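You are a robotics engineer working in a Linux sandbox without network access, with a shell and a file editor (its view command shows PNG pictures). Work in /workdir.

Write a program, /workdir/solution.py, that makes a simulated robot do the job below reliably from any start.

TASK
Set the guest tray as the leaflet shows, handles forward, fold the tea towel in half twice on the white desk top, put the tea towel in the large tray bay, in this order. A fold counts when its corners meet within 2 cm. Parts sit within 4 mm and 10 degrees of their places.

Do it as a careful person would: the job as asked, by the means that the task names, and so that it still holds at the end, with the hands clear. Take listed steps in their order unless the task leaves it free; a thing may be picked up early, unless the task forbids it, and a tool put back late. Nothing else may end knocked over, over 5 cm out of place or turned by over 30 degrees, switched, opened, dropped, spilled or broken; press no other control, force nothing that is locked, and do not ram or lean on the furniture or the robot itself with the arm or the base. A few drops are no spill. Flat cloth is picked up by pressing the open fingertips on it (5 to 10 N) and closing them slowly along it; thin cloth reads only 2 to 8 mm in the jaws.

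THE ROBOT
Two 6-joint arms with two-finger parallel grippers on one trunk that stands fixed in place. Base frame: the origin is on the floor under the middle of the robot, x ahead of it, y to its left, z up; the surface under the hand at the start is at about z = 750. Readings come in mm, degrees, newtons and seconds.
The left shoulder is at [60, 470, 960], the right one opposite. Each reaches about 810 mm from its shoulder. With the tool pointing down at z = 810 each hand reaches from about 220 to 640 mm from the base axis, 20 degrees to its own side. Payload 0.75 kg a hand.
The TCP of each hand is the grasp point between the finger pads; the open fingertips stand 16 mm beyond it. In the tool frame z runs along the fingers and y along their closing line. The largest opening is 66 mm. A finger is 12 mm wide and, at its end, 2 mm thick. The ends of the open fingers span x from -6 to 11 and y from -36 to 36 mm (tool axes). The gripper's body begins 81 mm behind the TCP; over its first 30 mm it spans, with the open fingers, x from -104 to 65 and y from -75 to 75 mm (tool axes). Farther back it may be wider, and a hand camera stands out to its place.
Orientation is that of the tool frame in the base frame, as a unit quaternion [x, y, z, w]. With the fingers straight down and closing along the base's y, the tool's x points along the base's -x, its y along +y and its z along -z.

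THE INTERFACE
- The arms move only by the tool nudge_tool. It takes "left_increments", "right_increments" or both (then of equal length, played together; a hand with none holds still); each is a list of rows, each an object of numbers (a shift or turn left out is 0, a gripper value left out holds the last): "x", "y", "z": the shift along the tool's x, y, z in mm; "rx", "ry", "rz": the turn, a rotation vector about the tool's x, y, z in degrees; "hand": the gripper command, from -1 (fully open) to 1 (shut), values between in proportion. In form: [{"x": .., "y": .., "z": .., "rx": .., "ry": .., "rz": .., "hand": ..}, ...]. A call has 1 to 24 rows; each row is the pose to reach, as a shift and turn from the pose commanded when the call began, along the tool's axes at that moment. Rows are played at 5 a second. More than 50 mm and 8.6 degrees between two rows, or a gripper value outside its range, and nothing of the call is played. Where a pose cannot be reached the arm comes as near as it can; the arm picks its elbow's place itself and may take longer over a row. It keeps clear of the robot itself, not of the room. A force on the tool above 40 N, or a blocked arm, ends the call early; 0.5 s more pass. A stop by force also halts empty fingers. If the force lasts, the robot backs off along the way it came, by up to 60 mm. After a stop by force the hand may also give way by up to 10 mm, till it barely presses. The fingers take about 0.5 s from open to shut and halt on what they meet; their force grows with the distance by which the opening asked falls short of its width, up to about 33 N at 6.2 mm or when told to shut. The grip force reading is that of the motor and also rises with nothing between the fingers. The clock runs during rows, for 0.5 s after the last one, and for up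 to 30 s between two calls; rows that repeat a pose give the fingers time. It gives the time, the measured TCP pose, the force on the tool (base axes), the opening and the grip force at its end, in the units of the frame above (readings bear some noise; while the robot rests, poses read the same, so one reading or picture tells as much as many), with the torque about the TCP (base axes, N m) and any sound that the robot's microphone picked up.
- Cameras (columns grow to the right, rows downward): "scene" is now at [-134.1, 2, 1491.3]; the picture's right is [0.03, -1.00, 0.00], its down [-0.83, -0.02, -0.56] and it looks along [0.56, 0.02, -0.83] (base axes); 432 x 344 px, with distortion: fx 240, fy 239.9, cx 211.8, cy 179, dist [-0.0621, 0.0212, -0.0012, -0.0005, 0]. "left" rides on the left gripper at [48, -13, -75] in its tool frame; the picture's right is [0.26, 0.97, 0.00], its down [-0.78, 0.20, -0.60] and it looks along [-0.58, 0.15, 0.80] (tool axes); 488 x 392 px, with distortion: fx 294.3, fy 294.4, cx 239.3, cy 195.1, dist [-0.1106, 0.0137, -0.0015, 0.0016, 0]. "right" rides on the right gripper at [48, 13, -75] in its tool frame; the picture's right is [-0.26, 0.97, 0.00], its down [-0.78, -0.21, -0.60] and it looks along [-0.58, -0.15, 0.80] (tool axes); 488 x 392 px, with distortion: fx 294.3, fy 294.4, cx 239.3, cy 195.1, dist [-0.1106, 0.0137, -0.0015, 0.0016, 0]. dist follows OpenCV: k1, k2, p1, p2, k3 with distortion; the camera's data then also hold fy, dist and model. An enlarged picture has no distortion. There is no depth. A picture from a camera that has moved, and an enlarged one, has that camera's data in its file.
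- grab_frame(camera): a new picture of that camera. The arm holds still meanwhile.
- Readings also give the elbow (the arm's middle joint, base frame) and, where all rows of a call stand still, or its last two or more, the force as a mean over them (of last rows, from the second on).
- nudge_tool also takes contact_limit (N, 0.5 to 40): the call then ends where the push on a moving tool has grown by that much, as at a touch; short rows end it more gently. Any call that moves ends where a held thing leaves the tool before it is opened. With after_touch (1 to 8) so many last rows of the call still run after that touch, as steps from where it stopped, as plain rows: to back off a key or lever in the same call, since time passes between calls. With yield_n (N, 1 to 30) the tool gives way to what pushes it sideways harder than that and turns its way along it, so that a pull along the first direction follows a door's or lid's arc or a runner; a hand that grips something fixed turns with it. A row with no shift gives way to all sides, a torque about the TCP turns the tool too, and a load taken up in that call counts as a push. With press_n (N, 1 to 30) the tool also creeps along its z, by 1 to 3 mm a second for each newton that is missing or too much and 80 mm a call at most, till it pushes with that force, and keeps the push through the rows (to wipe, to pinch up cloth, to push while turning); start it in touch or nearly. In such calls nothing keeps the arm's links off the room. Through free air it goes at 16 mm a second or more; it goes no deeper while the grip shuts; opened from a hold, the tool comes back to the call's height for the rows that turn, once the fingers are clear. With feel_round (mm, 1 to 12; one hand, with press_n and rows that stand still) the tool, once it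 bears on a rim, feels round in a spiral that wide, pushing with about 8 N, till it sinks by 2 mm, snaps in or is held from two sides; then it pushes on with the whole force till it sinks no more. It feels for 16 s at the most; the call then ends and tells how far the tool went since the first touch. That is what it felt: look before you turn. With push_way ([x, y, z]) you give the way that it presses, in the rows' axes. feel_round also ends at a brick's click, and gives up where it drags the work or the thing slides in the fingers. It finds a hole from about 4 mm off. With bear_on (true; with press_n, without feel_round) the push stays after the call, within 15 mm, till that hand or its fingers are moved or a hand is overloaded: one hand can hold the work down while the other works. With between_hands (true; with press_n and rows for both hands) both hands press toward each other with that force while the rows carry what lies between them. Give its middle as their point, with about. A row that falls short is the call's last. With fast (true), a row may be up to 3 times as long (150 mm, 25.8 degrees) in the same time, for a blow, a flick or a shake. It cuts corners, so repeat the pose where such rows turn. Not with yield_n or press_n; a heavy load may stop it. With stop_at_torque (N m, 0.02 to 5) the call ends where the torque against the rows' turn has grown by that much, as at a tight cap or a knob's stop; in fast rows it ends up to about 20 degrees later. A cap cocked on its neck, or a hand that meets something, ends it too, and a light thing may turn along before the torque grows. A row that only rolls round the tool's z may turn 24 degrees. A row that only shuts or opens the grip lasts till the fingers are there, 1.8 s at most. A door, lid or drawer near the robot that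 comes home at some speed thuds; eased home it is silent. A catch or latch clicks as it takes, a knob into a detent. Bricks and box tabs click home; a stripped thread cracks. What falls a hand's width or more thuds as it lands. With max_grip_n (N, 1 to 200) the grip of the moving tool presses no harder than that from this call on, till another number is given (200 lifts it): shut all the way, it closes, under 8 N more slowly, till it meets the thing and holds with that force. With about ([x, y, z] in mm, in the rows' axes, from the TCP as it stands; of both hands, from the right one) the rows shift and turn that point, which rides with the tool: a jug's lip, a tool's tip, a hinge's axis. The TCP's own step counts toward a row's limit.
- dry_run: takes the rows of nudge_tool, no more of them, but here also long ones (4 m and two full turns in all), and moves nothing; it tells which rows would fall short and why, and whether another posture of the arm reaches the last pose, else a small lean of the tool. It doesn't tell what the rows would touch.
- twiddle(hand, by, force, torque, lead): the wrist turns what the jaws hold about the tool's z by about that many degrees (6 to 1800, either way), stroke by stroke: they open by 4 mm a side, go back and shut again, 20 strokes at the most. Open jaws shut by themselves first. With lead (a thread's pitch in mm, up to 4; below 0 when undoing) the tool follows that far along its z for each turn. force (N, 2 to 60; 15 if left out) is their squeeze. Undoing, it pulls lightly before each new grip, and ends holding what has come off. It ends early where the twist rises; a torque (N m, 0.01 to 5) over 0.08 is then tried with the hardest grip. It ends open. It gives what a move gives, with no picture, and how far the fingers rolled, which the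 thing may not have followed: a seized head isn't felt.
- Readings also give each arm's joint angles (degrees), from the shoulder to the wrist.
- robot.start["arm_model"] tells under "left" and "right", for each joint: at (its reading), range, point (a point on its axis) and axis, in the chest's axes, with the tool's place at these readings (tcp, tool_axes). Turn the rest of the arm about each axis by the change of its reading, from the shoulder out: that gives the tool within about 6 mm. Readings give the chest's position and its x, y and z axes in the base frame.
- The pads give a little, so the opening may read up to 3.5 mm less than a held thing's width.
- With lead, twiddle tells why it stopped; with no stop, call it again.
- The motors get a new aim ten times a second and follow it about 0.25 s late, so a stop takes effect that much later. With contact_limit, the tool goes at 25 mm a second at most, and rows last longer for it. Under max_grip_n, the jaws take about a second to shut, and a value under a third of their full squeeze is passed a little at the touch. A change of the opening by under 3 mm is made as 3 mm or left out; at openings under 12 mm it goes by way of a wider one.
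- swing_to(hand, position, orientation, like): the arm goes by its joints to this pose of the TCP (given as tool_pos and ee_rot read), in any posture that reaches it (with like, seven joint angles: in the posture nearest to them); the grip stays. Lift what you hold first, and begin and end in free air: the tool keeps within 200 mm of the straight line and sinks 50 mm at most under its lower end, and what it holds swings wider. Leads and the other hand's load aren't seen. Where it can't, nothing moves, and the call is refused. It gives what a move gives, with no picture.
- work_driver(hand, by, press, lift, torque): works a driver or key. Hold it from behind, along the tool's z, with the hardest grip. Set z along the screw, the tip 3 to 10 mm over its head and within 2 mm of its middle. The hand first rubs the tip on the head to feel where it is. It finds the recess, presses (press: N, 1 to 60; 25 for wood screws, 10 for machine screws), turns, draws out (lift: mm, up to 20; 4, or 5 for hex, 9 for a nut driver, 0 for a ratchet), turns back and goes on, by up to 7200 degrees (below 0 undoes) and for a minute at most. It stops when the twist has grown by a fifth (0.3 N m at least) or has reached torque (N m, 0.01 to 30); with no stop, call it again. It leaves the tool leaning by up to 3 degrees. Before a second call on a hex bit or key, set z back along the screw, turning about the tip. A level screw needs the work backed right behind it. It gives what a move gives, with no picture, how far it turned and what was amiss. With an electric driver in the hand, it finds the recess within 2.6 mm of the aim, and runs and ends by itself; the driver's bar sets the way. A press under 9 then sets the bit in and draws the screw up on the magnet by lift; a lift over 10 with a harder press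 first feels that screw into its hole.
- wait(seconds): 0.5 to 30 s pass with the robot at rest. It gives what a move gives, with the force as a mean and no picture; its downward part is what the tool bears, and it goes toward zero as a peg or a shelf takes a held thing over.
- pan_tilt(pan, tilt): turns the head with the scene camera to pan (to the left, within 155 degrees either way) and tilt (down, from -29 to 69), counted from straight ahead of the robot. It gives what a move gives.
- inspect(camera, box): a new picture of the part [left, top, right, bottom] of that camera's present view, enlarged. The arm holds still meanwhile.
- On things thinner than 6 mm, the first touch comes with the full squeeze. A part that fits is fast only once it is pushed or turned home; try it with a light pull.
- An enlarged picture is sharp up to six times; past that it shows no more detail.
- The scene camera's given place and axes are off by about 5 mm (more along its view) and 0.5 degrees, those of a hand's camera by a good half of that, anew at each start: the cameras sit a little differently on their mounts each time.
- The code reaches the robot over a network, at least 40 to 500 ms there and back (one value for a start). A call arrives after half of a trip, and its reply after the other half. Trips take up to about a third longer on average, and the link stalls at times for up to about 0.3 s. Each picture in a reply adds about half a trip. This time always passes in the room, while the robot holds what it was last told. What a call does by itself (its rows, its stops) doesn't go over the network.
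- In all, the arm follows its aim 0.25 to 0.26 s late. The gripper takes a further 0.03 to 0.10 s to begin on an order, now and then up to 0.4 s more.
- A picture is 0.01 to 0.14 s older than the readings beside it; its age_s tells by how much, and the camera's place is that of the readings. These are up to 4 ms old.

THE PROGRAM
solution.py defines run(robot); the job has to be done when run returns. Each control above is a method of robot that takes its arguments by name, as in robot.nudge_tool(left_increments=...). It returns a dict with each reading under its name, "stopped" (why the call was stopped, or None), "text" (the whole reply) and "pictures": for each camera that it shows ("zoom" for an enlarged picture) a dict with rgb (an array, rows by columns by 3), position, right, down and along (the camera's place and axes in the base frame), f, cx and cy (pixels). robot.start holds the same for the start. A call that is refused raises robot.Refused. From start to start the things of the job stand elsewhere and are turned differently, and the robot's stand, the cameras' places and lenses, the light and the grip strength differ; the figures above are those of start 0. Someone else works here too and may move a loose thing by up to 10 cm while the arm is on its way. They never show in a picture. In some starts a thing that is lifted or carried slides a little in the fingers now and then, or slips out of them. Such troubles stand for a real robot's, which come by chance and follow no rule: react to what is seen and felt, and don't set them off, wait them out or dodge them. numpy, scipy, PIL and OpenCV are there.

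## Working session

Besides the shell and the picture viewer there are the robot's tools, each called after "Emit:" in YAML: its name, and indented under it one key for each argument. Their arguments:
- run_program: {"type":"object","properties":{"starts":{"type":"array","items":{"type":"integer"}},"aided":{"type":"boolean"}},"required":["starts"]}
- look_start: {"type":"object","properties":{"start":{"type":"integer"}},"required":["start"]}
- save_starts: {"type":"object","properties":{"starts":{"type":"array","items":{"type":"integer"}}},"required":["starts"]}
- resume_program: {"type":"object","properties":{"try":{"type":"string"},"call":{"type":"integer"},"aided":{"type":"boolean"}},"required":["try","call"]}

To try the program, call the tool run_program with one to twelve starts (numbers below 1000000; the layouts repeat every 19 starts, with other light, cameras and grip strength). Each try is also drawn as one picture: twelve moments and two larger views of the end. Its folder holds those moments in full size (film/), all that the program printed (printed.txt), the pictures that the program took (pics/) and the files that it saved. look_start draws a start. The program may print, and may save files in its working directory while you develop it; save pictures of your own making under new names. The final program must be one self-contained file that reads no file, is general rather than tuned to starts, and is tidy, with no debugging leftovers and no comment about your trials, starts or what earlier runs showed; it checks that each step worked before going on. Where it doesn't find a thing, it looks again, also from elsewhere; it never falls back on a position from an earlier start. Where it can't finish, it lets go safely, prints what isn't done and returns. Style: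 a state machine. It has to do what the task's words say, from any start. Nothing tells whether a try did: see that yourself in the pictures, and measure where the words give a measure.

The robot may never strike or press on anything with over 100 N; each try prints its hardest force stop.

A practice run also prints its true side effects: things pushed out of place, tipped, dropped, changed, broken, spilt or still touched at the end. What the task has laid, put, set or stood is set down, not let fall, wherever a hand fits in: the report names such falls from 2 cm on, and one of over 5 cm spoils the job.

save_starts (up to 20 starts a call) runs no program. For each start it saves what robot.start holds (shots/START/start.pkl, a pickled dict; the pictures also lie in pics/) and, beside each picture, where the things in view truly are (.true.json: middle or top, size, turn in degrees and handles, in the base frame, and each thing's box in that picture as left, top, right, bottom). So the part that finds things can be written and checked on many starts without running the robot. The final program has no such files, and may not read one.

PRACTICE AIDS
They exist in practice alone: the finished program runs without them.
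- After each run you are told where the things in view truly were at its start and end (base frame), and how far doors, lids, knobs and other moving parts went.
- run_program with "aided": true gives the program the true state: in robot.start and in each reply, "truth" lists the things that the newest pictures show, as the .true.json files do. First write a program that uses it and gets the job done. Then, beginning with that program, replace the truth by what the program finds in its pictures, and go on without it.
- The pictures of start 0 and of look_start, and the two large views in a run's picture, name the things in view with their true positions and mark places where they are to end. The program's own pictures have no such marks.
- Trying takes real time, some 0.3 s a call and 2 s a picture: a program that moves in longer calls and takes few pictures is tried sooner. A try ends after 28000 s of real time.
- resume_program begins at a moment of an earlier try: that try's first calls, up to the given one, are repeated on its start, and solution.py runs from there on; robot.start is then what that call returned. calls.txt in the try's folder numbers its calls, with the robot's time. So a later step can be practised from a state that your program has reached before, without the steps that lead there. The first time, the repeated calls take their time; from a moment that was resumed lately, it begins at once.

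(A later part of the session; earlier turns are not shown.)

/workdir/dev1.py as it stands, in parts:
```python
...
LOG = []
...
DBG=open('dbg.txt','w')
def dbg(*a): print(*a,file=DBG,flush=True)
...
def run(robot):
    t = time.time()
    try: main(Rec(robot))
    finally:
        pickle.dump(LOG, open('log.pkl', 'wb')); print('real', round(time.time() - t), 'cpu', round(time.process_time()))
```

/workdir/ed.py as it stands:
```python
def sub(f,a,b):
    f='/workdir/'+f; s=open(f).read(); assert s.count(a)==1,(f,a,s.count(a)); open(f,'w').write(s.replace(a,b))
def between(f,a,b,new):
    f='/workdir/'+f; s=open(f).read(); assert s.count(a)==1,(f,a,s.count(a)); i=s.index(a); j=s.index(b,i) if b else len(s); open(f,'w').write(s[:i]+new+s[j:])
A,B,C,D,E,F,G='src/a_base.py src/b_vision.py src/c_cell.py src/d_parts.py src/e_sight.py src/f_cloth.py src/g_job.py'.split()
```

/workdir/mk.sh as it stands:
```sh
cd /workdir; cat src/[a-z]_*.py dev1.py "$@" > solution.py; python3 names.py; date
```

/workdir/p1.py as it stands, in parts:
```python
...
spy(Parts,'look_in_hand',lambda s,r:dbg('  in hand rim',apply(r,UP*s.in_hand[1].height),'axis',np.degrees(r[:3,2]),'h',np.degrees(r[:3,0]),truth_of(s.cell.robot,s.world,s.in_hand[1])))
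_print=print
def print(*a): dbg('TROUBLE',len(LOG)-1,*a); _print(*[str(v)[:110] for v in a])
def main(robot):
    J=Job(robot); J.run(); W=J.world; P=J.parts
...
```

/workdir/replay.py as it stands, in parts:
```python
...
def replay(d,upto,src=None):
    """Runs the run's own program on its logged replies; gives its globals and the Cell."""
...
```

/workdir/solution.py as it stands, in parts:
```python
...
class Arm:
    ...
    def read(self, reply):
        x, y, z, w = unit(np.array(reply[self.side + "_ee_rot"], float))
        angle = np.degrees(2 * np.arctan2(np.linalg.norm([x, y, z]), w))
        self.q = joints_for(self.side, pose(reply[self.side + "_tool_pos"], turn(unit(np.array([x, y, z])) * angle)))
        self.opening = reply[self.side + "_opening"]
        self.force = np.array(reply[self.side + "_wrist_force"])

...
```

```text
    ~~~^^^^^^^^^^^^^^^^^^^^^^^^^^^^^^^^^^^^^^^^^^^^^^^^^^^^^^^^^^^^^^^^^^^^^^^^^^^^^^^^^^^^^^^^^^^^^^^^^^^^^^^^^^^^^^^^^^^^^^^^^^^^^^^^^^^^^^^^^^^^^^^^^^^^^^^^^^^^^^^^^^^^^^^^^^^
  File "solution.py", line 1152, in dbg
    def dbg(*a): print(*a,file=DBG,flush=True)
                 ~~~~~^^^^^^^^^^^^^^^^^^^^^^^^
TypeError: print() got an unexpected keyword argument 'file'

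During handling of the above exception, another exception occurred:

Traceback (most recent call last):
  File "solution.py", line 1163, in run
    pickle.dump(LOG, open('log.pkl', 'wb')); print('real', round(time.time() - t), 'cpu', round(time.process_time()))
                                             ~~~~~^^^^^^^^^^^^^^^^^^^^^^^^^^^^^^^^^^^^^^^^^^^^^^^^^^^^^^^^^^^^^^^^^^^
  File "solution.py", line 1186, in print
    def print(*a): dbg('TROUBLE',len(LOG)-1,*a); _print(*[str(v)[:110] for v in a])
                   ~~~^^^^^^^^^^^^^^^^^^^^^^^^^
  File "solution.py", line 1152, in dbg
    def dbg(*a): print(*a,file=DBG,flush=True)
                 ~~~~~^^^^^^^^^^^^^^^^^^^^^^^^
TypeError: print() got an unexpected keyword argument 'file'

start 27: the program crashed; ended at 11 s after 5 calls; force stops 0; side effects: none; picture: runs/027_start27/film.png
truly, at the start (base frame, mm): guest tray middle [368.0, -18.0, 760.0], turned -87.0 degrees; red cup holder middle [415.0, -346.0, 776.0], turned -95.0 degrees; small white cup middle [250.0, -481.0, 780.0], turned 68.0 degrees; yellow cup holder middle [244.0, -245.0, 776.0], turned 180.0 degrees; small white cup middle [326.0, -350.0, 786.0], turned -90.0 degrees; green cup holder middle [456.0, -252.0, 776.0], turned 19.0 degrees; small white cup middle [334.0, -480.0, 780.0], turned -171.0 degrees; blue cup holder middle [329.0, -236.0, 776.0], turned -94.0 degrees; small white cup middle [621.0, -379.0, 780.0], turned 63.0 degrees; tea towel middle [464.0, 397.0, 751.0], its own corners [[247.0, 527.0, 752.0], [268.0, 233.0, 751.0], [684.0, 267.0, 754.0], [657.0, 563.0, 752.0]], 99% lying open; white desk top top [457.0, -16.0, 750.0], turned -90.0 degrees; large tray bay top [314.0, -20.0, 755.0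], turned -87.0 degrees; cup board middle [364.0, -300.0, 753.0], turned -90.0 degrees; tray leaflet middle [651.0, -101.0, 883.0], turned -90.0 degrees
truly, at the end (base frame, mm): guest tray middle [368.0, -18.0, 760.0], turned -87.0 degrees; red cup holder middle [415.0, -346.0, 776.0], turned -95.0 degrees; small white cup middle [250.0, -481.0, 780.0], turned 68.0 degrees; yellow cup holder middle [244.0, -245.0, 776.0], turned 180.0 degrees; small white cup middle [326.0, -350.0, 786.0], turned -90.0 degrees; green cup holder middle [456.0, -252.0, 776.0], turned 19.0 degrees; small white cup middle [334.0, -480.0, 780.0], turned -171.0 degrees; blue cup holder middle [329.0, -236.0, 776.0], turned -94.0 degrees; small white cup middle [621.0, -379.0, 780.0], turned 63.0 degrees; tea towel middle [464.0, 397.0, 751.0], its own corners [[247.0, 527.0, 752.0], [268.0, 233.0, 751.0], [684.0, 267.0, 754.0], [657.0, 563.0, 752.0]], 99% lying open; white desk top top [457.0, -16.0, 750.0], turned -90.0 degrees; large tray bay top [314.0, -20.0, 755.0], turned -87.0 degrees; cup board middle [364.0, -300.0, 753.0], turned -90.0 degrees
Traceback (most recent call last):
  File "solution.py", line 1161, in run
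    try: main(Rec(robot))
         ~~~~^^^^^^^^^^^^
  File "solution.py", line 1188, in main
    J=Job(robot); J.run(); W=J.world; P=J.parts
                  ~~~~~^^
  File "solution.py", line 1132, in run
    state = state()
  File "solution.py", line 1074, in survey
    cell.find_rings()
    ~~~~~~~~~~~~~~~^^
  File "solution.py", line 803, in find_rings
    if len(world.learn(picture, world.rings)[0]) < 4:
           ~~~~~~~~~~~^^^^^^^^^^^^^^^^^^^^^^
  File "solution.py", line 1157, in learn
    dbg('   learn',len(LOG)-1,picture.name,len(r[0]),'missed',[str(m) for m in r[1]],'jump',d[:3,3],turn_vector(d),'jit',np.round(abs(self.x[self.jitter]/JITTER_SPREAD).max(),1)); return r
    ~~~^^^^^^^^^^^^^^^^^^^^^^^^^^^^^^^^^^^^^^^^^^^^^^^^^^^^^^^^^^^^^^^^^^^^^^^^^^^^^^^^^^^^^^^^^^^^^^^^^^^^^^^^^^^^^^^^^^^^^^^^^^^^^^^^^^^^^^^^^^^^^^^^^^^^^^^^^^^^^^^^^^^^^^^^^^^
  File "solution.py", line 1152, in dbg
    def dbg(*a): print(*a,file=DBG,flush=True)
                 ~~~~~^^^^^^^^^^^^^^^^^^^^^^^^
TypeError: print() got an unexpected keyword argument 'file'

During handling of the above exception, another exception occurred:

Traceback (most recent call last):
  File "solution.py", line 1163, in run
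    pickle.dump(LOG, open('log.pkl', 'wb')); print('real', round(time.time() - t), 'cpu', round(time.process_time()))
                                             ~~~~~^^^^^^^^^^^^^^^^^^^^^^^^^^^^^^^^^^^^^^^^^^^^^^^^^^^^^^^^^^^^^^^^^^^
  File "solution.py", line 1186, in print
    def print(*a): dbg('TROUBLE',len(LOG)-1,*a); _print(*[str(v)[:110] for v in a])
                   ~~~^^^^^^^^^^^^^^^^^^^^^^^^^
  File "solution.py", line 1152, in dbg
    def dbg(*a): print(*a,file=DBG,flush=True)
                 ~~~~~^^^^^^^^^^^^^^^^^^^^^^^^
TypeError: print() got an unexpected keyword argument 'file'

start 31: the program crashed; ended at 11 s after 4 calls; force stops 0; side effects: none; picture: runs/027_start31/film.png
truly, at the start (base frame, mm): guest tray middle [403.0, 24.0, 760.0], turned -91.0 degrees; red cup holder middle [435.0, -192.0, 776.0], turned -179.0 degrees; small white cup middle [292.0, -403.0, 780.0], turned 45.0 degrees; yellow cup holder middle [271.0, -194.0, 776.0], turned -179.0 degrees; small white cup middle [394.0, -293.0, 786.0], turned -80.0 degrees; green cup holder middle [517.0, -191.0, 776.0], turned -179.0 degrees; small white cup middle [459.0, -427.0, 780.0], turned -161.0 degrees; blue cup holder middle [353.0, -193.0, 776.0], turned -179.0 degrees; small white cup middle [497.0, -279.0, 786.0], turned 87.0 degrees; tea towel middle [527.0, 429.0, 751.0], its own corners [[289.0, 517.0, 752.0], [364.0, 232.0, 751.0], [767.0, 342.0, 754.0], [686.0, 628.0, 752.0]], 99% lying open; white desk top top [507.0, 35.0, 750.0], turned -90.0 degrees; large tray bay top [349.0, 24.0, 755.0], turned -91.0 degrees; cup board middle [392.0, -247.0, 753.0], turned -89.0 degrees; tray leaflet middle [705.0, -74.0, 883.0], turned -92.0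 degrees
truly, at the end (base frame, mm): guest tray middle [403.0, 24.0, 760.0], turned -91.0 degrees; red cup holder middle [435.0, -192.0, 776.0], turned -179.0 degrees; small white cup middle [292.0, -403.0, 780.0], turned 45.0 degrees; yellow cup holder middle [271.0, -194.0, 776.0], turned -179.0 degrees; small white cup middle [394.0, -293.0, 786.0], turned -80.0 degrees; green cup holder middle [517.0, -191.0, 776.0], turned -179.0 degrees; small white cup middle [459.0, -427.0, 780.0], turned -161.0 degrees; blue cup holder middle [353.0, -193.0, 776.0], turned -179.0 degrees; small white cup middle [497.0, -279.0, 786.0], turned 87.0 degrees; tea towel middle [527.0, 429.0, 751.0], its own corners [[289.0, 517.0, 752.0], [364.0, 232.0, 751.0], [767.0, 342.0, 754.0], [686.0, 628.0, 752.0]], 99% lying open; white desk top top [507.0, 35.0, 750.0], turned -90.0 degrees; large tray bay top [349.0, 24.0, 755.0], turned -91.0 degrees; cup board middle [392.0, -247.0, 753.0], turned -89.0 degrees
Traceback (most recent call last):
  File "solution.py", line 1161, in run
    try: main(Rec(robot))
         ~~~~^^^^^^^^^^^^
  File "solution.py", line 1188, in main
    J=Job(robot); J.run(); W=J.world; P=J.parts
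                  ~~~~~^^
  File "solution.py", line 1132, in run
    state = state()
  File "solution.py", line 1074, in survey
    cell.find_rings()
    ~~~~~~~~~~~~~~~^^
  File "solution.py", line 803, in find_rings
    if len(world.learn(picture, world.rings)[0]) < 4:
           ~~~~~~~~~~~^^^^^^^^^^^^^^^^^^^^^^
  File "solution.py", line 1157, in learn
    dbg('   learn',len(LOG)-1,picture.name,len(r[0]),'missed',[str(m) for m in r[1]],'jump',d[:3,3],turn_vector(d),'jit',np.round(abs(self.x[self.jitter]/JITTER_SPREAD).max(),1)); return r
    ~~~^^^^^^^^^^^^^^^^^^^^^^^^^^^^^^^^^^^^^^^^^^^^^^^^^^^^^^^^^^^^^^^^^^^^^^^^^^^^^^^^^^^^^^^^^^^^^^^^^^^^^^^^^^^^^^^^^^^^^^^^^^^^^^^^^^^^^^^^^^^^^^^^^^^^^^^^^^^^^^^^^^^^^^^^^^^
  File "solution.py", line 1152, in dbg
    def dbg(*a): print(*a,file=DBG,flush=True)
                 ~~~~~^^^^^^^^^^^^^^^^^^^^^^^^
TypeError: print() got an unexpected keyword argument 'file'

During handling of the above exception, another exception occurred:

Traceback (most recent call last):
  File "solution.py", line 1163, in run
    pickle.dump(LOG, open('log.pkl', 'wb')); print('real', round(time.time() - t), 'cpu', round(time.process_time()))
                                             ~~~~~^^^^^^^^^^^^^^^^^^^^^^^^^^^^^^^^^^^^^^^^^^^^^^^^^^^^^^^^^^^^^^^^^^^
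  File "solution.py", line 1186, in print
    def print(*a): dbg('TROUBLE',len(LOG)-1,*a); _print(*[str(v)[:110] for v in a])
                   ~~~^^^^^^^^^^^^^^^^^^^^^^^^^
  File "solution.py", line 1152, in dbg
    def dbg(*a): print(*a,file=DBG,flush=True)
                 ~~~~~^^^^^^^^^^^^^^^^^^^^^^^^
TypeError: print() got an unexpected keyword argument 'file'

start 26: the program crashed; ended at 10 s after 4 calls; force stops 0; side effects: none; picture: runs/027_start26/film.png
truly, at the start (base frame, mm): guest tray middle [400.0, 49.0, 760.0], turned -93.0 degrees; red cup holder middle [450.0, -175.0, 776.0], turned 179.0 degrees; small white cup middle [455.0, -429.0, 780.0], turned 83.0 degrees; yellow cup holder middle [287.0, -172.0, 776.0], turned 179.0 degrees; small white cup middle [458.0, -267.0, 786.0], turned -6.0 degrees; green cup holder middle [643.0, -411.0, 770.0], turned 89.0 degrees; small white cup middle [542.0, -251.0, 786.0], turned 152.0 degrees; blue cup holder middle [365.0, -169.0, 776.0], turned 9.0 degrees; small white cup middle [546.0, -170.0, 786.0], turned -87.0 degrees; tea towel middle [496.0, 405.0, 751.0], its own corners [[340.0, 605.0, 752.0], [253.0, 323.0, 751.0], [653.0, 204.0, 754.0], [735.0, 490.0, 752.0]], 99% lying open; white desk top top [507.0, 34.0, 750.0], turned -90.0 degrees; large tray bay top [346.0, 52.0, 755.0], turned -93.0 degrees; cup board middle [405.0, -229.0, 753.0], turned -91.0 degrees; tray leaflet middle [705.0, -51.0, 883.0], turned -89.0 degrees
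truly, at the end (base frame, mm): guest tray middle [400.0, 49.0, 760.0], turned -93.0 degrees; red cup holder middle [450.0, -175.0, 776.0], turned 179.0 degrees; small white cup middle [455.0, -429.0, 780.0], turned 83.0 degrees; yellow cup holder middle [287.0, -172.0, 776.0], turned 179.0 degrees; small white cup middle [458.0, -267.0, 786.0], turned -6.0 degrees; green cup holder middle [643.0, -411.0, 770.0], turned 89.0 degrees; small white cup middle [542.0, -251.0, 786.0], turned 152.0 degrees; blue cup holder middle [365.0, -169.0, 776.0], turned 9.0 degrees; small white cup middle [546.0, -170.0, 786.0], turned -87.0 degrees; tea towel middle [496.0, 405.0, 751.0], its own corners [[340.0, 605.0, 752.0], [253.0, 323.0, 751.0], [653.0, 204.0, 754.0], [735.0, 490.0, 752.0]], 99% lying open; white desk top top [507.0, 34.0, 750.0], turned -90.0 degrees; large tray bay top [346.0, 52.0, 755.0], turned -93.0 degrees; cup board middle [405.0, -229.0, 753.0], turned -91.0 degrees
Traceback (most recent call last):
  File "solution.py", line 1161, in run
    try: main(Rec(robot))
         ~~~~^^^^^^^^^^^^
  File "solution.py", line 1188, in main
    J=Job(robot); J.run(); W=J.world; P=J.parts
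                  ~~~~~^^
  File "solution.py", line 1132, in run
    state = state()
  File "solution.py", line 1074, in survey
    cell.find_rings()
    ~~~~~~~~~~~~~~~^^
  File "solution.py", line 803, in find_rings
    if len(world.learn(picture, world.rings)[0]) < 4:
           ~~~~~~~~~~~^^^^^^^^^^^^^^^^^^^^^^
  File "solution.py", line 1157, in learn
    dbg('   learn',len(LOG)-1,picture.name,len(r[0]),'missed',[str(m) for m in r[1]],'jump',d[:3,3],turn_vector(d),'jit',np.round(abs(self.x[self.jitter]/JITTER_SPREAD).max(),1)); return r
    ~~~^^^^^^^^^^^^^^^^^^^^^^^^^^^^^^^^^^^^^^^^^^^^^^^^^^^^^^^^^^^^^^^^^^^^^^^^^^^^^^^^^^^^^^^^^^^^^^^^^^^^^^^^^^^^^^^^^^^^^^^^^^^^^^^^^^^^^^^^^^^^^^^^^^^^^^^^^^^^^^^^^^^^^^^^^^^
  File "solution.py", line 1152, in dbg
    def dbg(*a): print(*a,file=DBG,flush=True)
                 ~~~~~^^^^^^^^^^^^^^^^^^^^^^^^
TypeError: print() got an unexpected keyword argument 'file'

During handling of the above exception, another exception occurred:

Traceback (most recent call last):
  File "solution.py", line 1163, in run
    pickle.dump(LOG, open('log.pkl', 'wb')); print('real', round(time.time() - t), 'cpu', round(time.process_time()))
                                             ~~~~~^^^^^^^^^^^^^^^^^^^^^^^^^^^^^^^^^^^^^^^^^^^^^^^^^^^^^^^^^^^^^^^^^^^
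  File "solution.py", line 1186, in print
    def print(*a): dbg('TROUBLE',len(LOG)-1,*a); _print(*[str(v)[:110] for v in a])
                   ~~~^^^^^^^^^^^^^^^^^^^^^^^^^
  File "solution.py", line 1152, in dbg
    def dbg(*a): print(*a,file=DBG,flush=True)
                 ~~~~~^^^^^^^^^^^^^^^^^^^^^^^^
TypeError: print() got an unexpected keyword argument 'file'
```

```bash
cd /workdir && python3 - <<'EOF'
from ed import *
sub('dev1.py',"def dbg(*a): print(*a,file=DBG,flush=True)","_print=print\ndef dbg(*a): _print(*a,file=DBG,flush=True)\ndef print(*a): dbg('PRINT',len(LOG)-1,*a); _print(*[str(v)[:100] for v in a])")
sub('dev1.py',"""    finally:""","""    except Exception as e:
        import traceback; dbg(traceback.format_exc()); print('CRASH',repr(e))
    finally:""")
sub('p1.py',"""_print=print
def print(*a): dbg('TROUBLE',len(LOG)-1,*a); _print(*[str(v)[:110] for v in a])
""","")
open('smoke.py','w').write('''import sys,replay as R
d=sys.argv[1]; G,C=R.replay(d,int(sys.argv[2]) if len(sys.argv)>2 else 10000,'/workdir/solution.py'); print('replayed to',G['AT'],'of',len(G['FULL']))
''')
EOF
sh mk.sh p1.py; cat > smoke2.py <<'EOF'
# loose smoke test: answers each call with the next logged reply of the same kind
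import sys,os,pickle,traceback
L=pickle.load(open(sys.argv[1]+'/log.pkl','rb')); os.makedirs('/tmp/sm',exist_ok=True); code=open('solution.py').read(); os.chdir('/tmp/sm'); G={}; exec(compile(code,'sol','exec'),G)
class Stop(BaseException): pass
class R:
    start=L[0][2]; i=0; last=L[0][2]
    class Refused(Exception): pass
    def __getattr__(s,n):
        def f(**k):
            if s.i+1>=min(len(L),int(sys.argv[2])): raise Stop
            if n=='nudge_tool' and L[s.i+1][0]!=n: return dict(s.last,stopped=None)
            if n=='grab_frame' and (L[s.i+1][0]!=n or L[s.i+1][1]!=k): return dict(pictures=L[0][2]['pictures'])
            s.i=next(j for j in range(s.i+1,len(L)) if L[j][0]==n)
            if n=='nudge_tool': s.last=L[s.i][2]
            return L[s.i][2]
        return f
try: G['main'](G['Rec'](R()))
except Stop: print('ok')
EOF
OMP_NUM_THREADS=1 python3 smoke2.py runs/026_start0 230; tail -12 /tmp/sm/dbg.txt | cut -c1-200
```

```text
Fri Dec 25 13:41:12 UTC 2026
set_holder: the yellow holder is not where it was
check_tray: the left hand fell short of its aim
check_tray: the left hand fell short of its aim
check_tray: the left hand fell short of its aim
check_tray: the left hand fell short of its aim
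check_tray: the left hand fell short of its aim
set [1, 0, 0, 0] [0, 0, 0, 0] clock 295.7
PRINT 133 check_tray: the left hand fell short of its aim
PRINT 134 check_tray: the left hand fell short of its aim
PRINT 135 check_tray: the left hand fell short of its aim
PRINT 135 set [1, 0, 0, 0] [0, 0, 0, 0] clock 295.7
END red holder est-true [-1.6  2.3  0.1] handle -0 tilt true 0 est [ 0.4 -0.4] z 755.0 votes 6.2
END yellow holder est-true [-15.9  -4.4   2.5] handle -0 tilt true 0 est [  7.7 -14.8] z 755.0 votes 1.0
END green holder est-true [-3.2  0.1 -0.3] handle -1 tilt true 0 est [ 0. -0.] z 756.0 votes 21.6
END blue holder est-true [-3.6  0.1 -0.5] handle -0 tilt true 0 est [-0. -0.] z 756.0 votes 28.9
END white cup est-true [-3.5 -0.4 -1.2] handle -153 tilt true 0 est [0. 0.] z 756.0 votes 0.0
END white cup est-true [-4.3  0.1 -1.1] handle 177 tilt true 0 est [0. 0.] z 756.0 votes 0.0
END white cup est-true [-3.4 -0.4 -0.4] handle 175 tilt true 0 est [-0. -0.] z 756.0 votes 0.0
END white cup est-true [-3.9 -1.3 -1.4] handle 145 tilt true 0 est [-0. -0.] z 750.0 votes 0.0
```

Emit:
run_program:
  starts: [21,24,29,32,34,35,30,27]
  aided: true

```text
start 21: the program ran to its end; ended at 647 s after 352 calls; force stops 0; side effects: none; picture: runs/028_start21/film.png
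truly, at the start (base frame, mm): guest tray middle [408.0, 26.0, 760.0], turned -93.0 degrees; red cup holder middle [467.0, -189.0, 776.0], turned -179.0 degrees; small white cup middle [305.0, -298.0, 786.0], turned -89.0 degrees; yellow cup holder middle [303.0, -193.0, 776.0], turned -179.0 degrees; small white cup middle [296.0, -388.0, 780.0], turned -143.0 degrees; green cup holder middle [467.0, -397.0, 770.0], turned -1.0 degrees; small white cup middle [583.0, -402.0, 780.0], turned 150.0 degrees; blue cup holder middle [385.0, -191.0, 776.0], turned -179.0 degrees; small white cup middle [386.0, -290.0, 786.0], turned -3.0 degrees; tea towel middle [519.0, 411.0, 751.0], its own corners [[313.0, 558.0, 752.0], [311.0, 263.0, 751.0], [728.0, 264.0, 754.0], [725.0, 561.0, 752.0]], 99% lying open; white desk top top [507.0, 34.0, 750.0], turned -90.0 degrees; large tray bay top [353.0, 29.0, 755.0], turned -93.0 degrees; cup board middle [424.0, -245.0, 753.0], turned -89.0 degrees; tray leaflet middle [699.0, -60.0, 883.0], turned -90.0 degrees
truly, at the end (base frame, mm): guest tray middle [408.0, 26.0, 760.0], turned -93.0 degrees; red cup holder middle [518.0, 124.0, 775.0], turned -93.0 degrees; small white cup middle [525.0, 54.0, 789.0], turned 23.0 degrees; yellow cup holder middle [515.0, 54.0, 775.0], turned -93.0 degrees; small white cup middle [517.0, -83.0, 789.0], turned 128.0 degrees; green cup holder middle [510.0, -15.0, 775.0], turned -96.0 degrees; small white cup middle [520.0, -15.0, 789.0], turned 147.0 degrees; blue cup holder middle [506.0, -83.0, 775.0], turned -94.0 degrees; small white cup middle [529.0, 123.0, 789.0], turned -151.0 degrees; tea towel middle [519.0, 411.0, 751.0], its own corners [[313.0, 558.0, 752.0], [311.0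, 263.0, 751.0], [728.0, 264.0, 754.0], [725.0, 561.0, 752.0]], 99% lying open; white desk top top [507.0, 34.0, 750.0], turned -90.0 degrees; large tray bay top [353.0, 29.0, 755.0], turned -93.0 degrees; cup board middle [424.0, -245.0, 753.0], turned -89.0 degrees
check_tray: the red holder is not to be seen
check_tray: the red holder is not to be seen
check_tray: the red holder is not to be seen
check_tray: the red holder is not to be seen
check_tray: the red holder is not to be seen
check_tray: the red holder is not to be seen
set [0, 0, 0, 0] [0, 0, 0, 0] clock 626.1
real 530 cpu 51

start 24: the program ran to its end; ended at 863 s after 470 calls; force stops 0; side effects: none; picture: runs/028_start24/film.png
truly, at the start (base frame, mm): guest tray middle [409.0, 30.0, 760.0], turned -94.0 degrees; red cup holder middle [458.0, -195.0, 776.0], turned 180.0 degrees; small white cup middle [396.0, -416.0, 780.0], turned 88.0 degrees; yellow cup holder middle [294.0, -195.0, 776.0], turned 180.0 degrees; small white cup middle [377.0, -239.0, 786.0], turned -73.0 degrees; green cup holder middle [540.0, -195.0, 776.0], turned 180.0 degrees; small white cup middle [539.0, -286.0, 786.0], turned -11.0 degrees; blue cup holder middle [487.0, -430.0, 770.0], turned -19.0 degrees; small white cup middle [675.0, -388.0, 780.0], turned 112.0 degrees; tea towel middle [488.0, 351.0, 751.0], its own corners [[265.0, 469.0, 752.0], [300.0, 178.0, 756.0], [714.0, 232.0, 754.0], [672.0, 526.0, 752.0]], 99% lying open; white desk top top [507.0, 34.0, 750.0], turned -90.0 degrees; large tray bay top [355.0, 34.0, 755.0], turned -94.0 degrees; cup board middle [414.0, -250.0, 753.0], turned -90.0 degrees; tray leaflet middle [699.0, -60.0, 883.0], turned -90.0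 degrees
truly, at the end (base frame, mm): guest tray middle [410.0, 30.0, 760.0], turned -94.0 degrees; red cup holder middle [521.0, 125.0, 775.0], turned -94.0 degrees; small white cup middle [516.0, -82.0, 789.0], turned -121.0 degrees; yellow cup holder middle [517.0, 56.0, 775.0], turned -94.0 degrees; small white cup middle [532.0, 124.0, 789.0], turned 176.0 degrees; green cup holder middle [512.0, -12.0, 775.0], turned -94.0 degrees; small white cup middle [528.0, 55.0, 789.0], turned 99.0 degrees; blue cup holder middle [506.0, -82.0, 775.0], turned -95.0 degrees; small white cup middle [522.0, -13.0, 789.0], turned 141.0 degrees; tea towel middle [488.0, 351.0, 751.0], its own corners [[265.0, 469.0, 752.0], [300.0, 178.0, 756.0], [714.0, 232.0, 754.0], [672.0, 526.0, 752.0]], 99% lying open; white desk top top [507.0, 34.0, 750.0], turned -90.0 degrees; large tray bay top [355.0, 34.0, 755.0], turned -94.0 degrees; cup board middle [414.0, -250.0, 753.0], turned -90.0 degrees
set_holder: the blue holder is not where it was
check_tray: the red holder is not to be seen
check_tray: the red holder is not to be seen
check_tray: the red holder is not to be seen
check_tray: the red holder is not to be seen
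check_tray: the red holder is not to be seen
set [0, 0, 0, 0] [0, 0, 0, 0] clock 844.3
real 720 cpu 61

start 29: the program ran to its end; ended at 690 s after 362 calls; force stops 0; side effects: none; picture: runs/028_start29/film.png
truly, at the start (base frame, mm): guest tray middle [395.0, 26.0, 760.0], turned -92.0 degrees; red cup holder middle [443.0, -190.0, 776.0], turned -178.0 degrees; small white cup middle [452.0, -410.0, 780.0], turned 20.0 degrees; yellow cup holder middle [280.0, -195.0, 776.0], turned -178.0 degrees; small white cup middle [318.0, -336.0, 786.0], turned -35.0 degrees; green cup holder middle [525.0, -188.0, 776.0], turned -178.0 degrees; small white cup middle [414.0, -286.0, 786.0], turned 117.0 degrees; blue cup holder middle [362.0, -193.0, 776.0], turned -178.0 degrees; small white cup middle [599.0, -389.0, 780.0], turned 2.0 degrees; tea towel middle [518.0, 359.0, 751.0], its own corners [[303.0, 492.0, 752.0], [320.0, 198.0, 751.0], [736.0, 225.0, 754.0], [714.0, 522.0, 752.0]], 99% lying open; white desk top top [507.0, 34.0, 750.0], turned -90.0 degrees; large tray bay top [341.0, 27.0, 755.0], turned -92.0 degrees; cup board middle [401.0, -246.0, 753.0], turned -88.0 degrees; tray leaflet middle [704.0, -74.0, 883.0], turned -89.0 degrees
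truly, at the end (base frame, mm): guest tray middle [396.0, 26.0, 760.0], turned -92.0 degrees; red cup holder middle [503.0, 127.0, 775.0], turned -92.0 degrees; small white cup middle [508.0, -80.0, 789.0], turned -50.0 degrees; yellow cup holder middle [501.0, 57.0, 775.0], turned -92.0 degrees; small white cup middle [512.0, 56.0, 789.0], turned 164.0 degrees; green cup holder middle [499.0, -12.0, 775.0], turned -93.0 degrees; small white cup middle [513.0, 127.0, 789.0], turned -139.0 degrees; blue cup holder middle [497.0, -79.0, 775.0], turned -93.0 degrees; small white cup middle [510.0, -12.0, 789.0], turned 21.0 degrees; tea towel middle [518.0, 359.0, 751.0], its own corners [[303.0, 492.0, 752.0], [320.0, 198.0, 751.0], [736.0, 225.0, 754.0], [714.0, 522.0, 752.0]], 99% lying open; white desk top top [507.0, 34.0, 750.0], turned -90.0 degrees; large tray bay top [341.0, 27.0, 755.0], turned -92.0 degrees; cup board middle [401.0, -246.0, 753.0], turned -88.0 degrees
set_holder: the jaws missed the blue holder
check_tray: the red holder is not to be seen
check_tray: the red holder is not to be seen
check_tray: the red holder is not to be seen
check_tray: the red holder is not to be seen
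check_tray: the red holder is not to be seen
set [0, 0, 0, 0] [0, 0, 0, 0] clock 670.5
real 560 cpu 51

start 32: the program ran to its end; ended at 763 s after 359 calls; force stops 0; side effects: none; picture: runs/028_start32/film.png
truly, at the start (base frame, mm): guest tray middle [413.0, 27.0, 760.0], turned -92.0 degrees; red cup holder middle [458.0, -195.0, 776.0], turned -180.0 degrees; small white cup middle [294.0, -300.0, 786.0], turned -90.0 degrees; yellow cup holder middle [294.0, -195.0, 776.0], turned -180.0 degrees; small white cup middle [324.0, -408.0, 780.0], turned -148.0 degrees; green cup holder middle [540.0, -195.0, 776.0], turned -180.0 degrees; small white cup middle [458.0, -300.0, 786.0], turned -90.0 degrees; blue cup holder middle [376.0, -195.0, 776.0], turned -180.0 degrees; small white cup middle [636.0, -386.0, 780.0], turned -70.0 degrees; tea towel middle [498.0, 432.0, 751.0], its own corners [[302.0, 592.0, 752.0], [281.0, 298.0, 751.0], [697.0, 272.0, 754.0], [713.0, 568.0, 752.0]], 99% lying open; white desk top top [507.0, 35.0, 750.0], turned -90.0 degrees; large tray bay top [359.0, 30.0, 755.0], turned -92.0 degrees; cup board middle [414.0, -250.0, 753.0], turned -90.0 degrees; tray leaflet middle [699.0, -60.0, 883.0], turned -90.0 degrees
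truly, at the end (base frame, mm): guest tray middle [413.0, 27.0, 760.0], turned -92.0 degrees; red cup holder middle [522.0, 127.0, 775.0], turned -93.0 degrees; small white cup middle [528.0, 58.0, 789.0], turned 166.0 degrees; yellow cup holder middle [518.0, 58.0, 775.0], turned -92.0 degrees; small white cup middle [524.0, -80.0, 789.0], turned 132.0 degrees; green cup holder middle [516.0, -10.0, 775.0], turned -93.0 degrees; small white cup middle [532.0, 127.0, 789.0], turned -29.0 degrees; blue cup holder middle [514.0, -80.0, 775.0], turned -92.0 degrees; small white cup middle [526.0, -11.0, 789.0], turned -61.0 degrees; tea towel middle [498.0, 432.0, 751.0], its own corners [[302.0, 592.0, 752.0], [281.0, 298.0, 751.0], [697.0, 272.0, 754.0], [713.0, 568.0, 752.0]], 99% lying open; white desk top top [507.0, 35.0, 750.0], turned -90.0 degrees; large tray bay top [359.0, 30.0, 755.0], turned -92.0 degrees; cup board middle [414.0, -250.0, 753.0], turned -90.0 degrees
set_holder: the red holder is not where it was
check_tray: the red holder is not to be seen
check_tray: the red holder is not to be seen
check_tray: the red holder is not to be seen
check_tray: the red holder is not to be seen
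check_tray: the red holder is not to be seen
set [0, 1, 0, 0] [0, 1, 0, 0] clock 739.1
real 613 cpu 47

start 34: the program ran to its end; ended at 718 s after 413 calls; force stops 0; side effects: none; picture: runs/028_start34/film.png
truly, at the start (base frame, mm): guest tray middle [403.0, 18.0, 760.0], turned -89.0 degrees; red cup holder middle [458.0, -195.0, 776.0], turned 180.0 degrees; small white cup middle [485.0, -422.0, 780.0], turned -79.0 degrees; yellow cup holder middle [294.0, -195.0, 776.0], turned 180.0 degrees; small white cup middle [355.0, -329.0, 786.0], turned 89.0 degrees; green cup holder middle [540.0, -195.0, 776.0], turned 180.0 degrees; small white cup middle [458.0, -300.0, 786.0], turned -90.0 degrees; blue cup holder middle [376.0, -195.0, 776.0], turned 180.0 degrees; small white cup middle [540.0, -300.0, 786.0], turned -90.0 degrees; tea towel middle [546.0, 355.0, 751.0], its own corners [[322.0, 473.0, 752.0], [360.0, 180.0, 751.0], [773.0, 237.0, 754.0], [729.0, 531.0, 752.0]], 99% lying open; white desk top top [507.0, 34.0, 750.0], turned -90.0 degrees; large tray bay top [348.0, 17.0, 755.0], turned -89.0 degrees; cup board middle [414.0, -250.0, 753.0], turned -90.0 degrees
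truly, at the end (base frame, mm): guest tray middle [403.0, 18.0, 760.0], turned -89.0 degrees; red cup holder middle [505.0, 122.0, 775.0], turned -85.0 degrees; small white cup middle [519.0, -83.0, 789.0], turned -129.0 degrees; yellow cup holder middle [507.0, 55.0, 775.0], turned -91.0 degrees; small white cup middle [520.0, -14.0, 789.0], turned -141.0 degrees; green cup holder middle [509.0, -14.0, 775.0], turned -90.0 degrees; small white cup middle [518.0, 56.0, 789.0], turned 109.0 degrees; blue cup holder middle [509.0, -83.0, 775.0], turned -88.0 degrees; small white cup middle [516.0, 124.0, 789.0], turned 58.0 degrees; tea towel middle [546.0, 355.0, 751.0], its own corners [[322.0, 473.0, 752.0], [360.0, 180.0, 751.0], [773.0, 237.0, 754.0], [729.0, 531.0, 752.0]], 99% lying open; white desk top top [507.0, 34.0, 750.0], turned -90.0 degrees; large tray bay top [349.0, 17.0, 755.0], turned -89.0 degrees; cup board middle [414.0, -250.0, 753.0], turned -90.0 degrees
check_tray: the yellow holder is not to be seen
check_tray: the yellow holder is not to be seen
check_tray: the yellow holder is not to be seen
check_tray: the yellow holder is not to be seen
check_tray: the red holder is not to be seen
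check_tray: the red holder is not to be seen
set [0, 0, 0, 0] [0, 0, 0, 0] clock 704.2
real 607 cpu 51

start 35: the program ran to its end; ended at 855 s after 446 calls; force stops 0; side effects: none; picture: runs/028_start35/film.png
truly, at the start (base frame, mm): guest tray middle [394.0, 37.0, 760.0], turned -90.0 degrees; red cup holder middle [450.0, -182.0, 776.0], turned -178.0 degrees; small white cup middle [364.0, -291.0, 786.0], turned 1.0 degrees; yellow cup holder middle [286.0, -187.0, 776.0], turned -178.0 degrees; small white cup middle [495.0, -402.0, 780.0], turned -77.0 degrees; green cup holder middle [532.0, -180.0, 776.0], turned -178.0 degrees; small white cup middle [453.0, -287.0, 786.0], turned -88.0 degrees; blue cup holder middle [368.0, -185.0, 776.0], turned -178.0 degrees; small white cup middle [546.0, -315.0, 786.0], turned 8.0 degrees; tea towel middle [457.0, 408.0, 751.0], its own corners [[224.0, 506.0, 752.0], [286.0, 218.0, 751.0], [693.0, 310.0, 754.0], [625.0, 599.0, 752.0]], 99% lying open; white desk top top [507.0, 34.0, 750.0], turned -90.0 degrees; large tray bay top [339.0, 37.0, 755.0], turned -90.0 degrees; cup board middle [407.0, -238.0, 753.0], turned -88.0 degrees; tray leaflet middle [693.0, -42.0, 883.0], turned -88.0 degrees
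truly, at the end (base frame, mm): guest tray middle [394.0, 37.0, 760.0], turned -90.0 degrees; red cup holder middle [498.0, 142.0, 775.0], turned -90.0 degrees; small white cup middle [509.0, 3.0, 789.0], turned 126.0 degrees; yellow cup holder middle [499.0, 73.0, 775.0], turned -89.0 degrees; small white cup middle [511.0, -64.0, 789.0], turned -117.0 degrees; green cup holder middle [498.0, 3.0, 775.0], turned -91.0 degrees; small white cup middle [508.0, 142.0, 789.0], turned 61.0 degrees; blue cup holder middle [499.0, -64.0, 775.0], turned -93.0 degrees; small white cup middle [510.0, 73.0, 789.0], turned -35.0 degrees; tea towel middle [457.0, 408.0, 751.0], its own corners [[224.0, 506.0, 752.0], [286.0, 218.0, 751.0], [693.0, 310.0, 754.0], [625.0, 599.0, 752.0]], 99% lying open; white desk top top [507.0, 34.0, 750.0], turned -90.0 degrees; large tray bay top [339.0, 37.0, 755.0], turned -90.0 degrees; cup board middle [407.0, -238.0, 753.0], turned -88.0 degrees
set_holder: the handle of the blue holder is not where it seemed
check_tray: the red holder is not to be seen
check_tray: the red holder is not to be seen
check_tray: the red holder is not to be seen
check_tray: the red holder is not to be seen
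check_tray: the red holder is not to be seen
set [0, 0, 0, 0] [0, 0, 0, 0] clock 836.1
real 723 cpu 55

start 30: the program ran to its end; ended at 745 s after 388 calls; force stops 0; side effects: none; picture: runs/028_start30/film.png
truly, at the start (base frame, mm): guest tray middle [399.0, 32.0, 760.0], turned -87.0 degrees; red cup holder middle [445.0, -179.0, 776.0], turned 179.0 degrees; small white cup middle [317.0, -272.0, 786.0], turned -57.0 degrees; yellow cup holder middle [281.0, -178.0, 776.0], turned 179.0 degrees; small white cup middle [348.0, -384.0, 780.0], turned 157.0 degrees; green cup holder middle [523.0, -247.0, 776.0], turned 7.0 degrees; small white cup middle [444.0, -284.0, 786.0], turned -91.0 degrees; blue cup holder middle [363.0, -179.0, 776.0], turned 179.0 degrees; small white cup middle [526.0, -342.0, 783.0], turned 169.0 degrees; tea towel middle [525.0, 413.0, 751.0], its own corners [[300.0, 528.0, 752.0], [340.0, 236.0, 751.0], [753.0, 298.0, 754.0], [707.0, 591.0, 752.0]], 99% lying open; white desk top top [507.0, 34.0, 750.0], turned -90.0 degrees; large tray bay top [345.0, 29.0, 755.0], turned -87.0 degrees; cup board middle [401.0, -234.0, 753.0], turned -91.0 degrees; tray leaflet middle [702.0, -35.0, 883.0], turned -88.0 degrees
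truly, at the end (base frame, mm): guest tray middle [400.0, 32.0, 760.0], turned -87.0 degrees; red cup holder middle [499.0, 139.0, 775.0], turned -86.0 degrees; small white cup middle [513.0, 72.0, 789.0], turned 65.0 degrees; yellow cup holder middle [503.0, 71.0, 775.0], turned -88.0 degrees; small white cup middle [518.0, -65.0, 789.0], turned -50.0 degrees; green cup holder middle [505.0, 3.0, 775.0], turned -88.0 degrees; small white cup middle [509.0, 139.0, 789.0], turned -177.0 degrees; blue cup holder middle [508.0, -66.0, 775.0], turned -88.0 degrees; small white cup middle [516.0, 4.0, 789.0], turned -71.0 degrees; tea towel middle [525.0, 413.0, 751.0], its own corners [[300.0, 528.0, 752.0], [340.0, 236.0, 751.0], [753.0, 298.0, 754.0], [707.0, 591.0, 752.0]], 99% lying open; white desk top top [507.0, 34.0, 750.0], turned -90.0 degrees; large tray bay top [345.0, 29.0, 755.0], turned -87.0 degrees; cup board middle [401.0, -234.0, 753.0], turned -91.0 degrees
set_holder: the handle of the blue holder is not where it seemed
check_tray: the red holder is not to be seen
check_tray: the red holder is not to be seen
check_tray: the red holder is not to be seen
check_tray: the red holder is not to be seen
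check_tray: the red holder is not to be seen
set [0, 0, 0, 0] [0, 0, 0, 0] clock 725.0
real 606 cpu 53

start 27: the program ran to its end; ended at 620 s after 339 calls; force stops 2, the hardest at 40 N; side effects: none; picture: runs/028_start27/film.png
truly, at the start (base frame, mm): guest tray middle [368.0, -18.0, 760.0], turned -87.0 degrees; red cup holder middle [415.0, -346.0, 776.0], turned -95.0 degrees; small white cup middle [250.0, -481.0, 780.0], turned 68.0 degrees; yellow cup holder middle [244.0, -245.0, 776.0], turned 180.0 degrees; small white cup middle [326.0, -350.0, 786.0], turned -90.0 degrees; green cup holder middle [456.0, -252.0, 776.0], turned 19.0 degrees; small white cup middle [334.0, -480.0, 780.0], turned -171.0 degrees; blue cup holder middle [329.0, -236.0, 776.0], turned -94.0 degrees; small white cup middle [621.0, -379.0, 780.0], turned 63.0 degrees; tea towel middle [464.0, 397.0, 751.0], its own corners [[247.0, 527.0, 752.0], [268.0, 233.0, 751.0], [684.0, 267.0, 754.0], [657.0, 563.0, 752.0]], 99% lying open; white desk top top [457.0, -16.0, 750.0], turned -90.0 degrees; large tray bay top [314.0, -20.0, 755.0], turned -87.0 degrees; cup board middle [364.0, -300.0, 753.0], turned -90.0 degrees; tray leaflet middle [651.0, -101.0, 883.0], turned -90.0 degrees
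truly, at the end (base frame, mm): guest tray middle [363.0, -13.0, 760.0], turned -86.0 degrees; red cup holder middle [452.0, 101.0, 780.0], turned -88.0 degrees; small white cup middle [250.0, -481.0, 780.0], turned 68.0 degrees; yellow cup holder middle [465.0, 28.0, 775.0], turned -85.0 degrees; small white cup middle [326.0, -350.0, 786.0], turned -90.0 degrees; green cup holder middle [471.0, -40.0, 775.0], turned -87.0 degrees; small white cup middle [334.0, -480.0, 780.0], turned -171.0 degrees; blue cup holder middle [475.0, -110.0, 775.0], turned -86.0 degrees; small white cup middle [621.0, -379.0, 780.0], turned 63.0 degrees; tea towel middle [464.0, 397.0, 751.0], its own corners [[247.0, 527.0, 752.0], [268.0, 233.0, 751.0], [684.0, 267.0, 754.0], [657.0, 563.0, 752.0]], 99% lying open; white desk top top [457.0, -16.0, 750.0], turned -90.0 degrees; large tray bay top [309.0, -18.0, 755.0], turned -86.0 degrees; cup board middle [364.0, -300.0, 753.0], turned -90.0 degrees
set_holder: the jaws missed the red holder
set_holder: the handle of the red holder is not where it seemed
set_holder: the left arm was stopped: stopped in row 6 (left hand): the force on the tool passed its
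set_holder: the jaws missed the red holder
set_holder: the left arm was stopped: stopped in row 5 (left hand): the force on the tool passed its
check_tray: the red holder is not to be seen
set [0, 0, 0, 0] [0, 0, 0, 0] clock 618.0
real 502 cpu 40
```

```bash
cd /workdir && grep -v -E "learn" runs/028_start27/dbg.txt | sed 's/ h \[[^]]*\]//' | cut -c1-165 | sed -n 14,62p; echo; for s in 29 35 30; do grep -v learn runs/028_start$s/dbg.txt | grep -m1 -B7 PRINT | cut -c1-165; done
```

```text
    settle 58 [-0.5 -1.5 -2.6] F [ 0.7  1.2 -0.1]
  look red holder est-true [ 2.2 -0.9 -0.3] handle 0 tilt true 0 est [0.1 0.4] z 755.0 votes 7.0
 plan red holder [315.1  13.9 754.7] 61 cost 0.7 left lean 0 turn -20 to [483.   90.2 755. ] -178
  look red holder est-true [ 2.5 -0.8 -0.1] handle 0 tilt true 0 est [0.1 0.2] z 755.0 votes 12.2
 plan red holder [315.4  14.  754.9] 61 cost 0.7 left lean 0 turn -20 to [483.   90.2 755. ] -178
    jaws 66 66 65.9
  look red holder est-true [ 2.5 -0.6  0.2] handle -0 tilt true 0 est [-0.4 -0.1] z 755.0 votes 16.0
    settle 72 [ 0.2  0.7 -0.2] F [ 0.8 -2.1 -0.9]
    settle 73 [ 0.  -0.4 -0.5] F [0.5 0.1 0.1]
    jaws 74 0 53.4
  in hand rim [ 0.7  1.6 -0.9] axis [  3.2   2.  -57.2] est-true [ 4.8  1.6 -2.1] handle -2 tilt true 0 est [ 0.8 -3.4] z 784.0 votes 4.8
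  in hand rim [ 0.8  1.9 -0.9] axis [  3.6   1.8 -57.2] est-true [ 1.9 -0.6  0.8] handle -1 tilt true 3 est [-0.1  0.2] z 784.0 votes 4.0
    settle 82 [ 0.7 -0.2 -0.6] F [-3.8  4.3 -0.5]
    settle 84 [ 1.6  1.2 -0.8] F [-1.5  0.1  2.3]
    jaws 85 66 65.9
    settle 86 [ 0.1 -0.2 -0. ] F [ 0.2 -0.2 -1.1]
  look red holder est-true [1.6 0.3 9.1] handle 1 tilt true 13 est [-0.9 -1. ] z 747.0 votes 6.2
 plan yellow holder [ 245.  -257.2  754.5] 90 cost 7.7 right lean 10 turn 50 to [314.5  12.7 755. ] 72
  look yellow holder est-true [ 1.  -1.6 -1.3] handle 0 tilt true 0 est [ 0. -0.] z 756.0 votes 10.2
 plan yellow holder [ 245.  -257.1  754.7] 90 cost 7.7 right lean 10 turn 50 to [314.5  12.7 755. ] 72
    jaws 94 66 65.7
  look yellow holder est-true [ 1.2 -1.8 -0.8] handle 1 tilt true 0 est [-0.  -0.4] z 756.0 votes 12.5
    settle 97 [-0.9  0.3 -0.7] F [-1.1 -1.2 -0.8]
    settle 98 [-0.6 -0.4 -0.2] F [-0.4 -1.  -0.9]
    jaws 99 0 53.4
  in hand rim [ 0.8 -0.8 -4. ] axis [ -9.9   1.4 -56.4] est-true [ 0.8 -1.3 -0.4] handle -0 tilt true 1 est [-0.1  0.1] z 785.0 votes 1.0
  in hand rim [ 1.1 -0.8 -4.2] axis [-10.    1.5 -56.4] est-true [ 3.6 -1.2  0.7] handle -0 tilt true 0 est [-0.4 -0. ] z 782.0 votes 1.0
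    settle 106 [-0.8 -0.4  0.7] F [-2.2 -2.8 -1. ]
    settle 107 [-0.1 -0.6  0.9] F [-0.2 -0.9  0.5]
    jaws 108 66 65.9
    settle 109 [ 0.3 -1.  -1.5] F [ 1.7  1.5 -1.4]
  look yellow holder est-true [ 2.9 -0.9 -0. ] handle 0 tilt true 0 est [ 0.1 -0.3] z 755.0 votes 5.3
 plan yellow holder [314.7  13.1 755. ] 72 cost 2.5 left lean 10 turn 130 to [485.2  20.6 755. ] -178
  look yellow holder est-true [ 3.2 -0.7 -0.7] handle 0 tilt true 0 est [ 0.5 -0.4] z 755.0 votes 5.3
 plan yellow holder [315.   13.3 754.3] 72 cost 2.5 left lean 10 turn 130 to [485.2  20.6 755. ] -178
    jaws 117 66 65.9
  look yellow holder est-true [ 3.6 -1.1 -0.5] handle -0 tilt true 0 est [ 0.3 -0.9] z 755.0 votes 7.1
    settle 121 [-0.2  0.3 -0.6] F [-0.2 -0.7 -1.7]
    settle 122 [ 0.3 -0.1 -0.8] F [-0.3 -1.  -0.1]
    jaws 123 0 53.4
  in hand rim [ 2.   1.9 -3.2] axis [-10.1  -0.3 -56.4] est-true [ 3.4 -0.9  0.5] handle -1 tilt true 1 est [ 0.3 -0.5] z 784.0 votes 5.5
  in hand rim [ 1.7  1.  -3.2] axis [-10.1  -0.8 -56.4] est-true [ 4.1 -0.2  1.2] handle -1 tilt true 1 est [ 0.5 -0.1] z 783.0 votes 6.2
    settle 130 [-0.1 -0.7 -0.9] F [-4.7  5.3 -0.1]
    settle 131 [-0.5  0.3 -2.5] F [ 1.8 -0.8  2. ]
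    jaws 132 66 65.9
    settle 133 [-0.4  0.9  1.2] F [ 6.5 -5.9  0.3]
  look yellow holder est-true [ 3.2 -1.5  3.3] handle -2 tilt true 3 est [-1.7 -1.1] z 753.0 votes 1.0
 plan green holder [ 455.  -244.   755.4] -71 cost 1.5 right lean 10 turn -130 to [487.8 -48.4 754.9] -178
  look green holder est-true [ 2.4 -1.8 -0.6] handle -0 tilt true 0 est [0. 0.] z 756.0 votes 19.0

  look blue holder est-true [ 7.   0.1 -1. ] handle -1 tilt true 0 est [ 0. -0.] z 756.0 votes 27.9
 plan blue holder [ 369.3 -203.4  755. ] 91 cost 1.3 right lean 10 turn -130 to [515.3 -79.8 755.1] 179
    jaws 152 66 66.1
  look blue holder est-true [ 6.8  0.3 -0.7] handle -1 tilt true 0 est [ 0.2 -0.1] z 756.0 votes 31.5
    settle 156 [-0.4 -0.2 -0.5] F [-0.3  0.  -0.7]
    settle 157 [ 0.5  0.4 -0.3] F [-0.5 -0.6  0.1]
    jaws 158 0 0.0
PRINT 158 set_holder: the jaws missed the blue holder
    settle 254 [0.9 0.5 3.2] F [ 1.4  1.  -1. ]
  look blue holder est-true [ 1.4 -3.6  0.5] handle 1 tilt true 0 est [-0.2  0.4] z 755.0 votes 1.0
 plan blue holder [512.1 -68.6 755.2] -133 cost 2.4 right lean 19 turn -130 to [511.5 -68.8 755. ] -180
  look blue holder est-true [ 1.6 -3.4  0.2] handle 48 tilt true 0 est [0.1 0.1] z 755.0 votes 1.2
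 plan blue holder [512.1 -68.6 755.2] -133 cost 2.4 right lean 19 turn -130 to [511.5 -68.8 755. ] -180
    jaws 264 66 66.0
  look blue holder est-true [ 1.9 -3.5  0.3] handle -1 tilt true 0 est [ 0.1 -0.4] z 755.0 votes 6.9
PRINT 266 set_holder: the handle of the blue holder is not where it seemed
    settle 194 [ 0.7 -0.1  1.6] F [-0.9  0.4 -0.5]
  look blue holder est-true [ 0.4 -1.8  0.5] handle -1 tilt true 0 est [-0.1  0.1] z 755.0 votes 1.0
 plan blue holder [519.9 -67.  755.1] -130 cost 2.7 right lean 19 turn -130 to [520.  -68.1 755. ] -177
  look blue holder est-true [ 0.4 -1.4  0.1] handle 47 tilt true 0 est [0.3 0.1] z 755.0 votes 1.2
 plan blue holder [519.9 -66.9 755.1] -130 cost 2.6 right lean 19 turn -130 to [520.  -68.1 755. ] -177
    jaws 204 66 65.6
  look blue holder est-true [ 0.8 -1.7  0.3] handle -0 tilt true 0 est [ 0.2 -0.4] z 755.0 votes 6.2
PRINT 206 set_holder: the handle of the blue holder is not where it seemed
```

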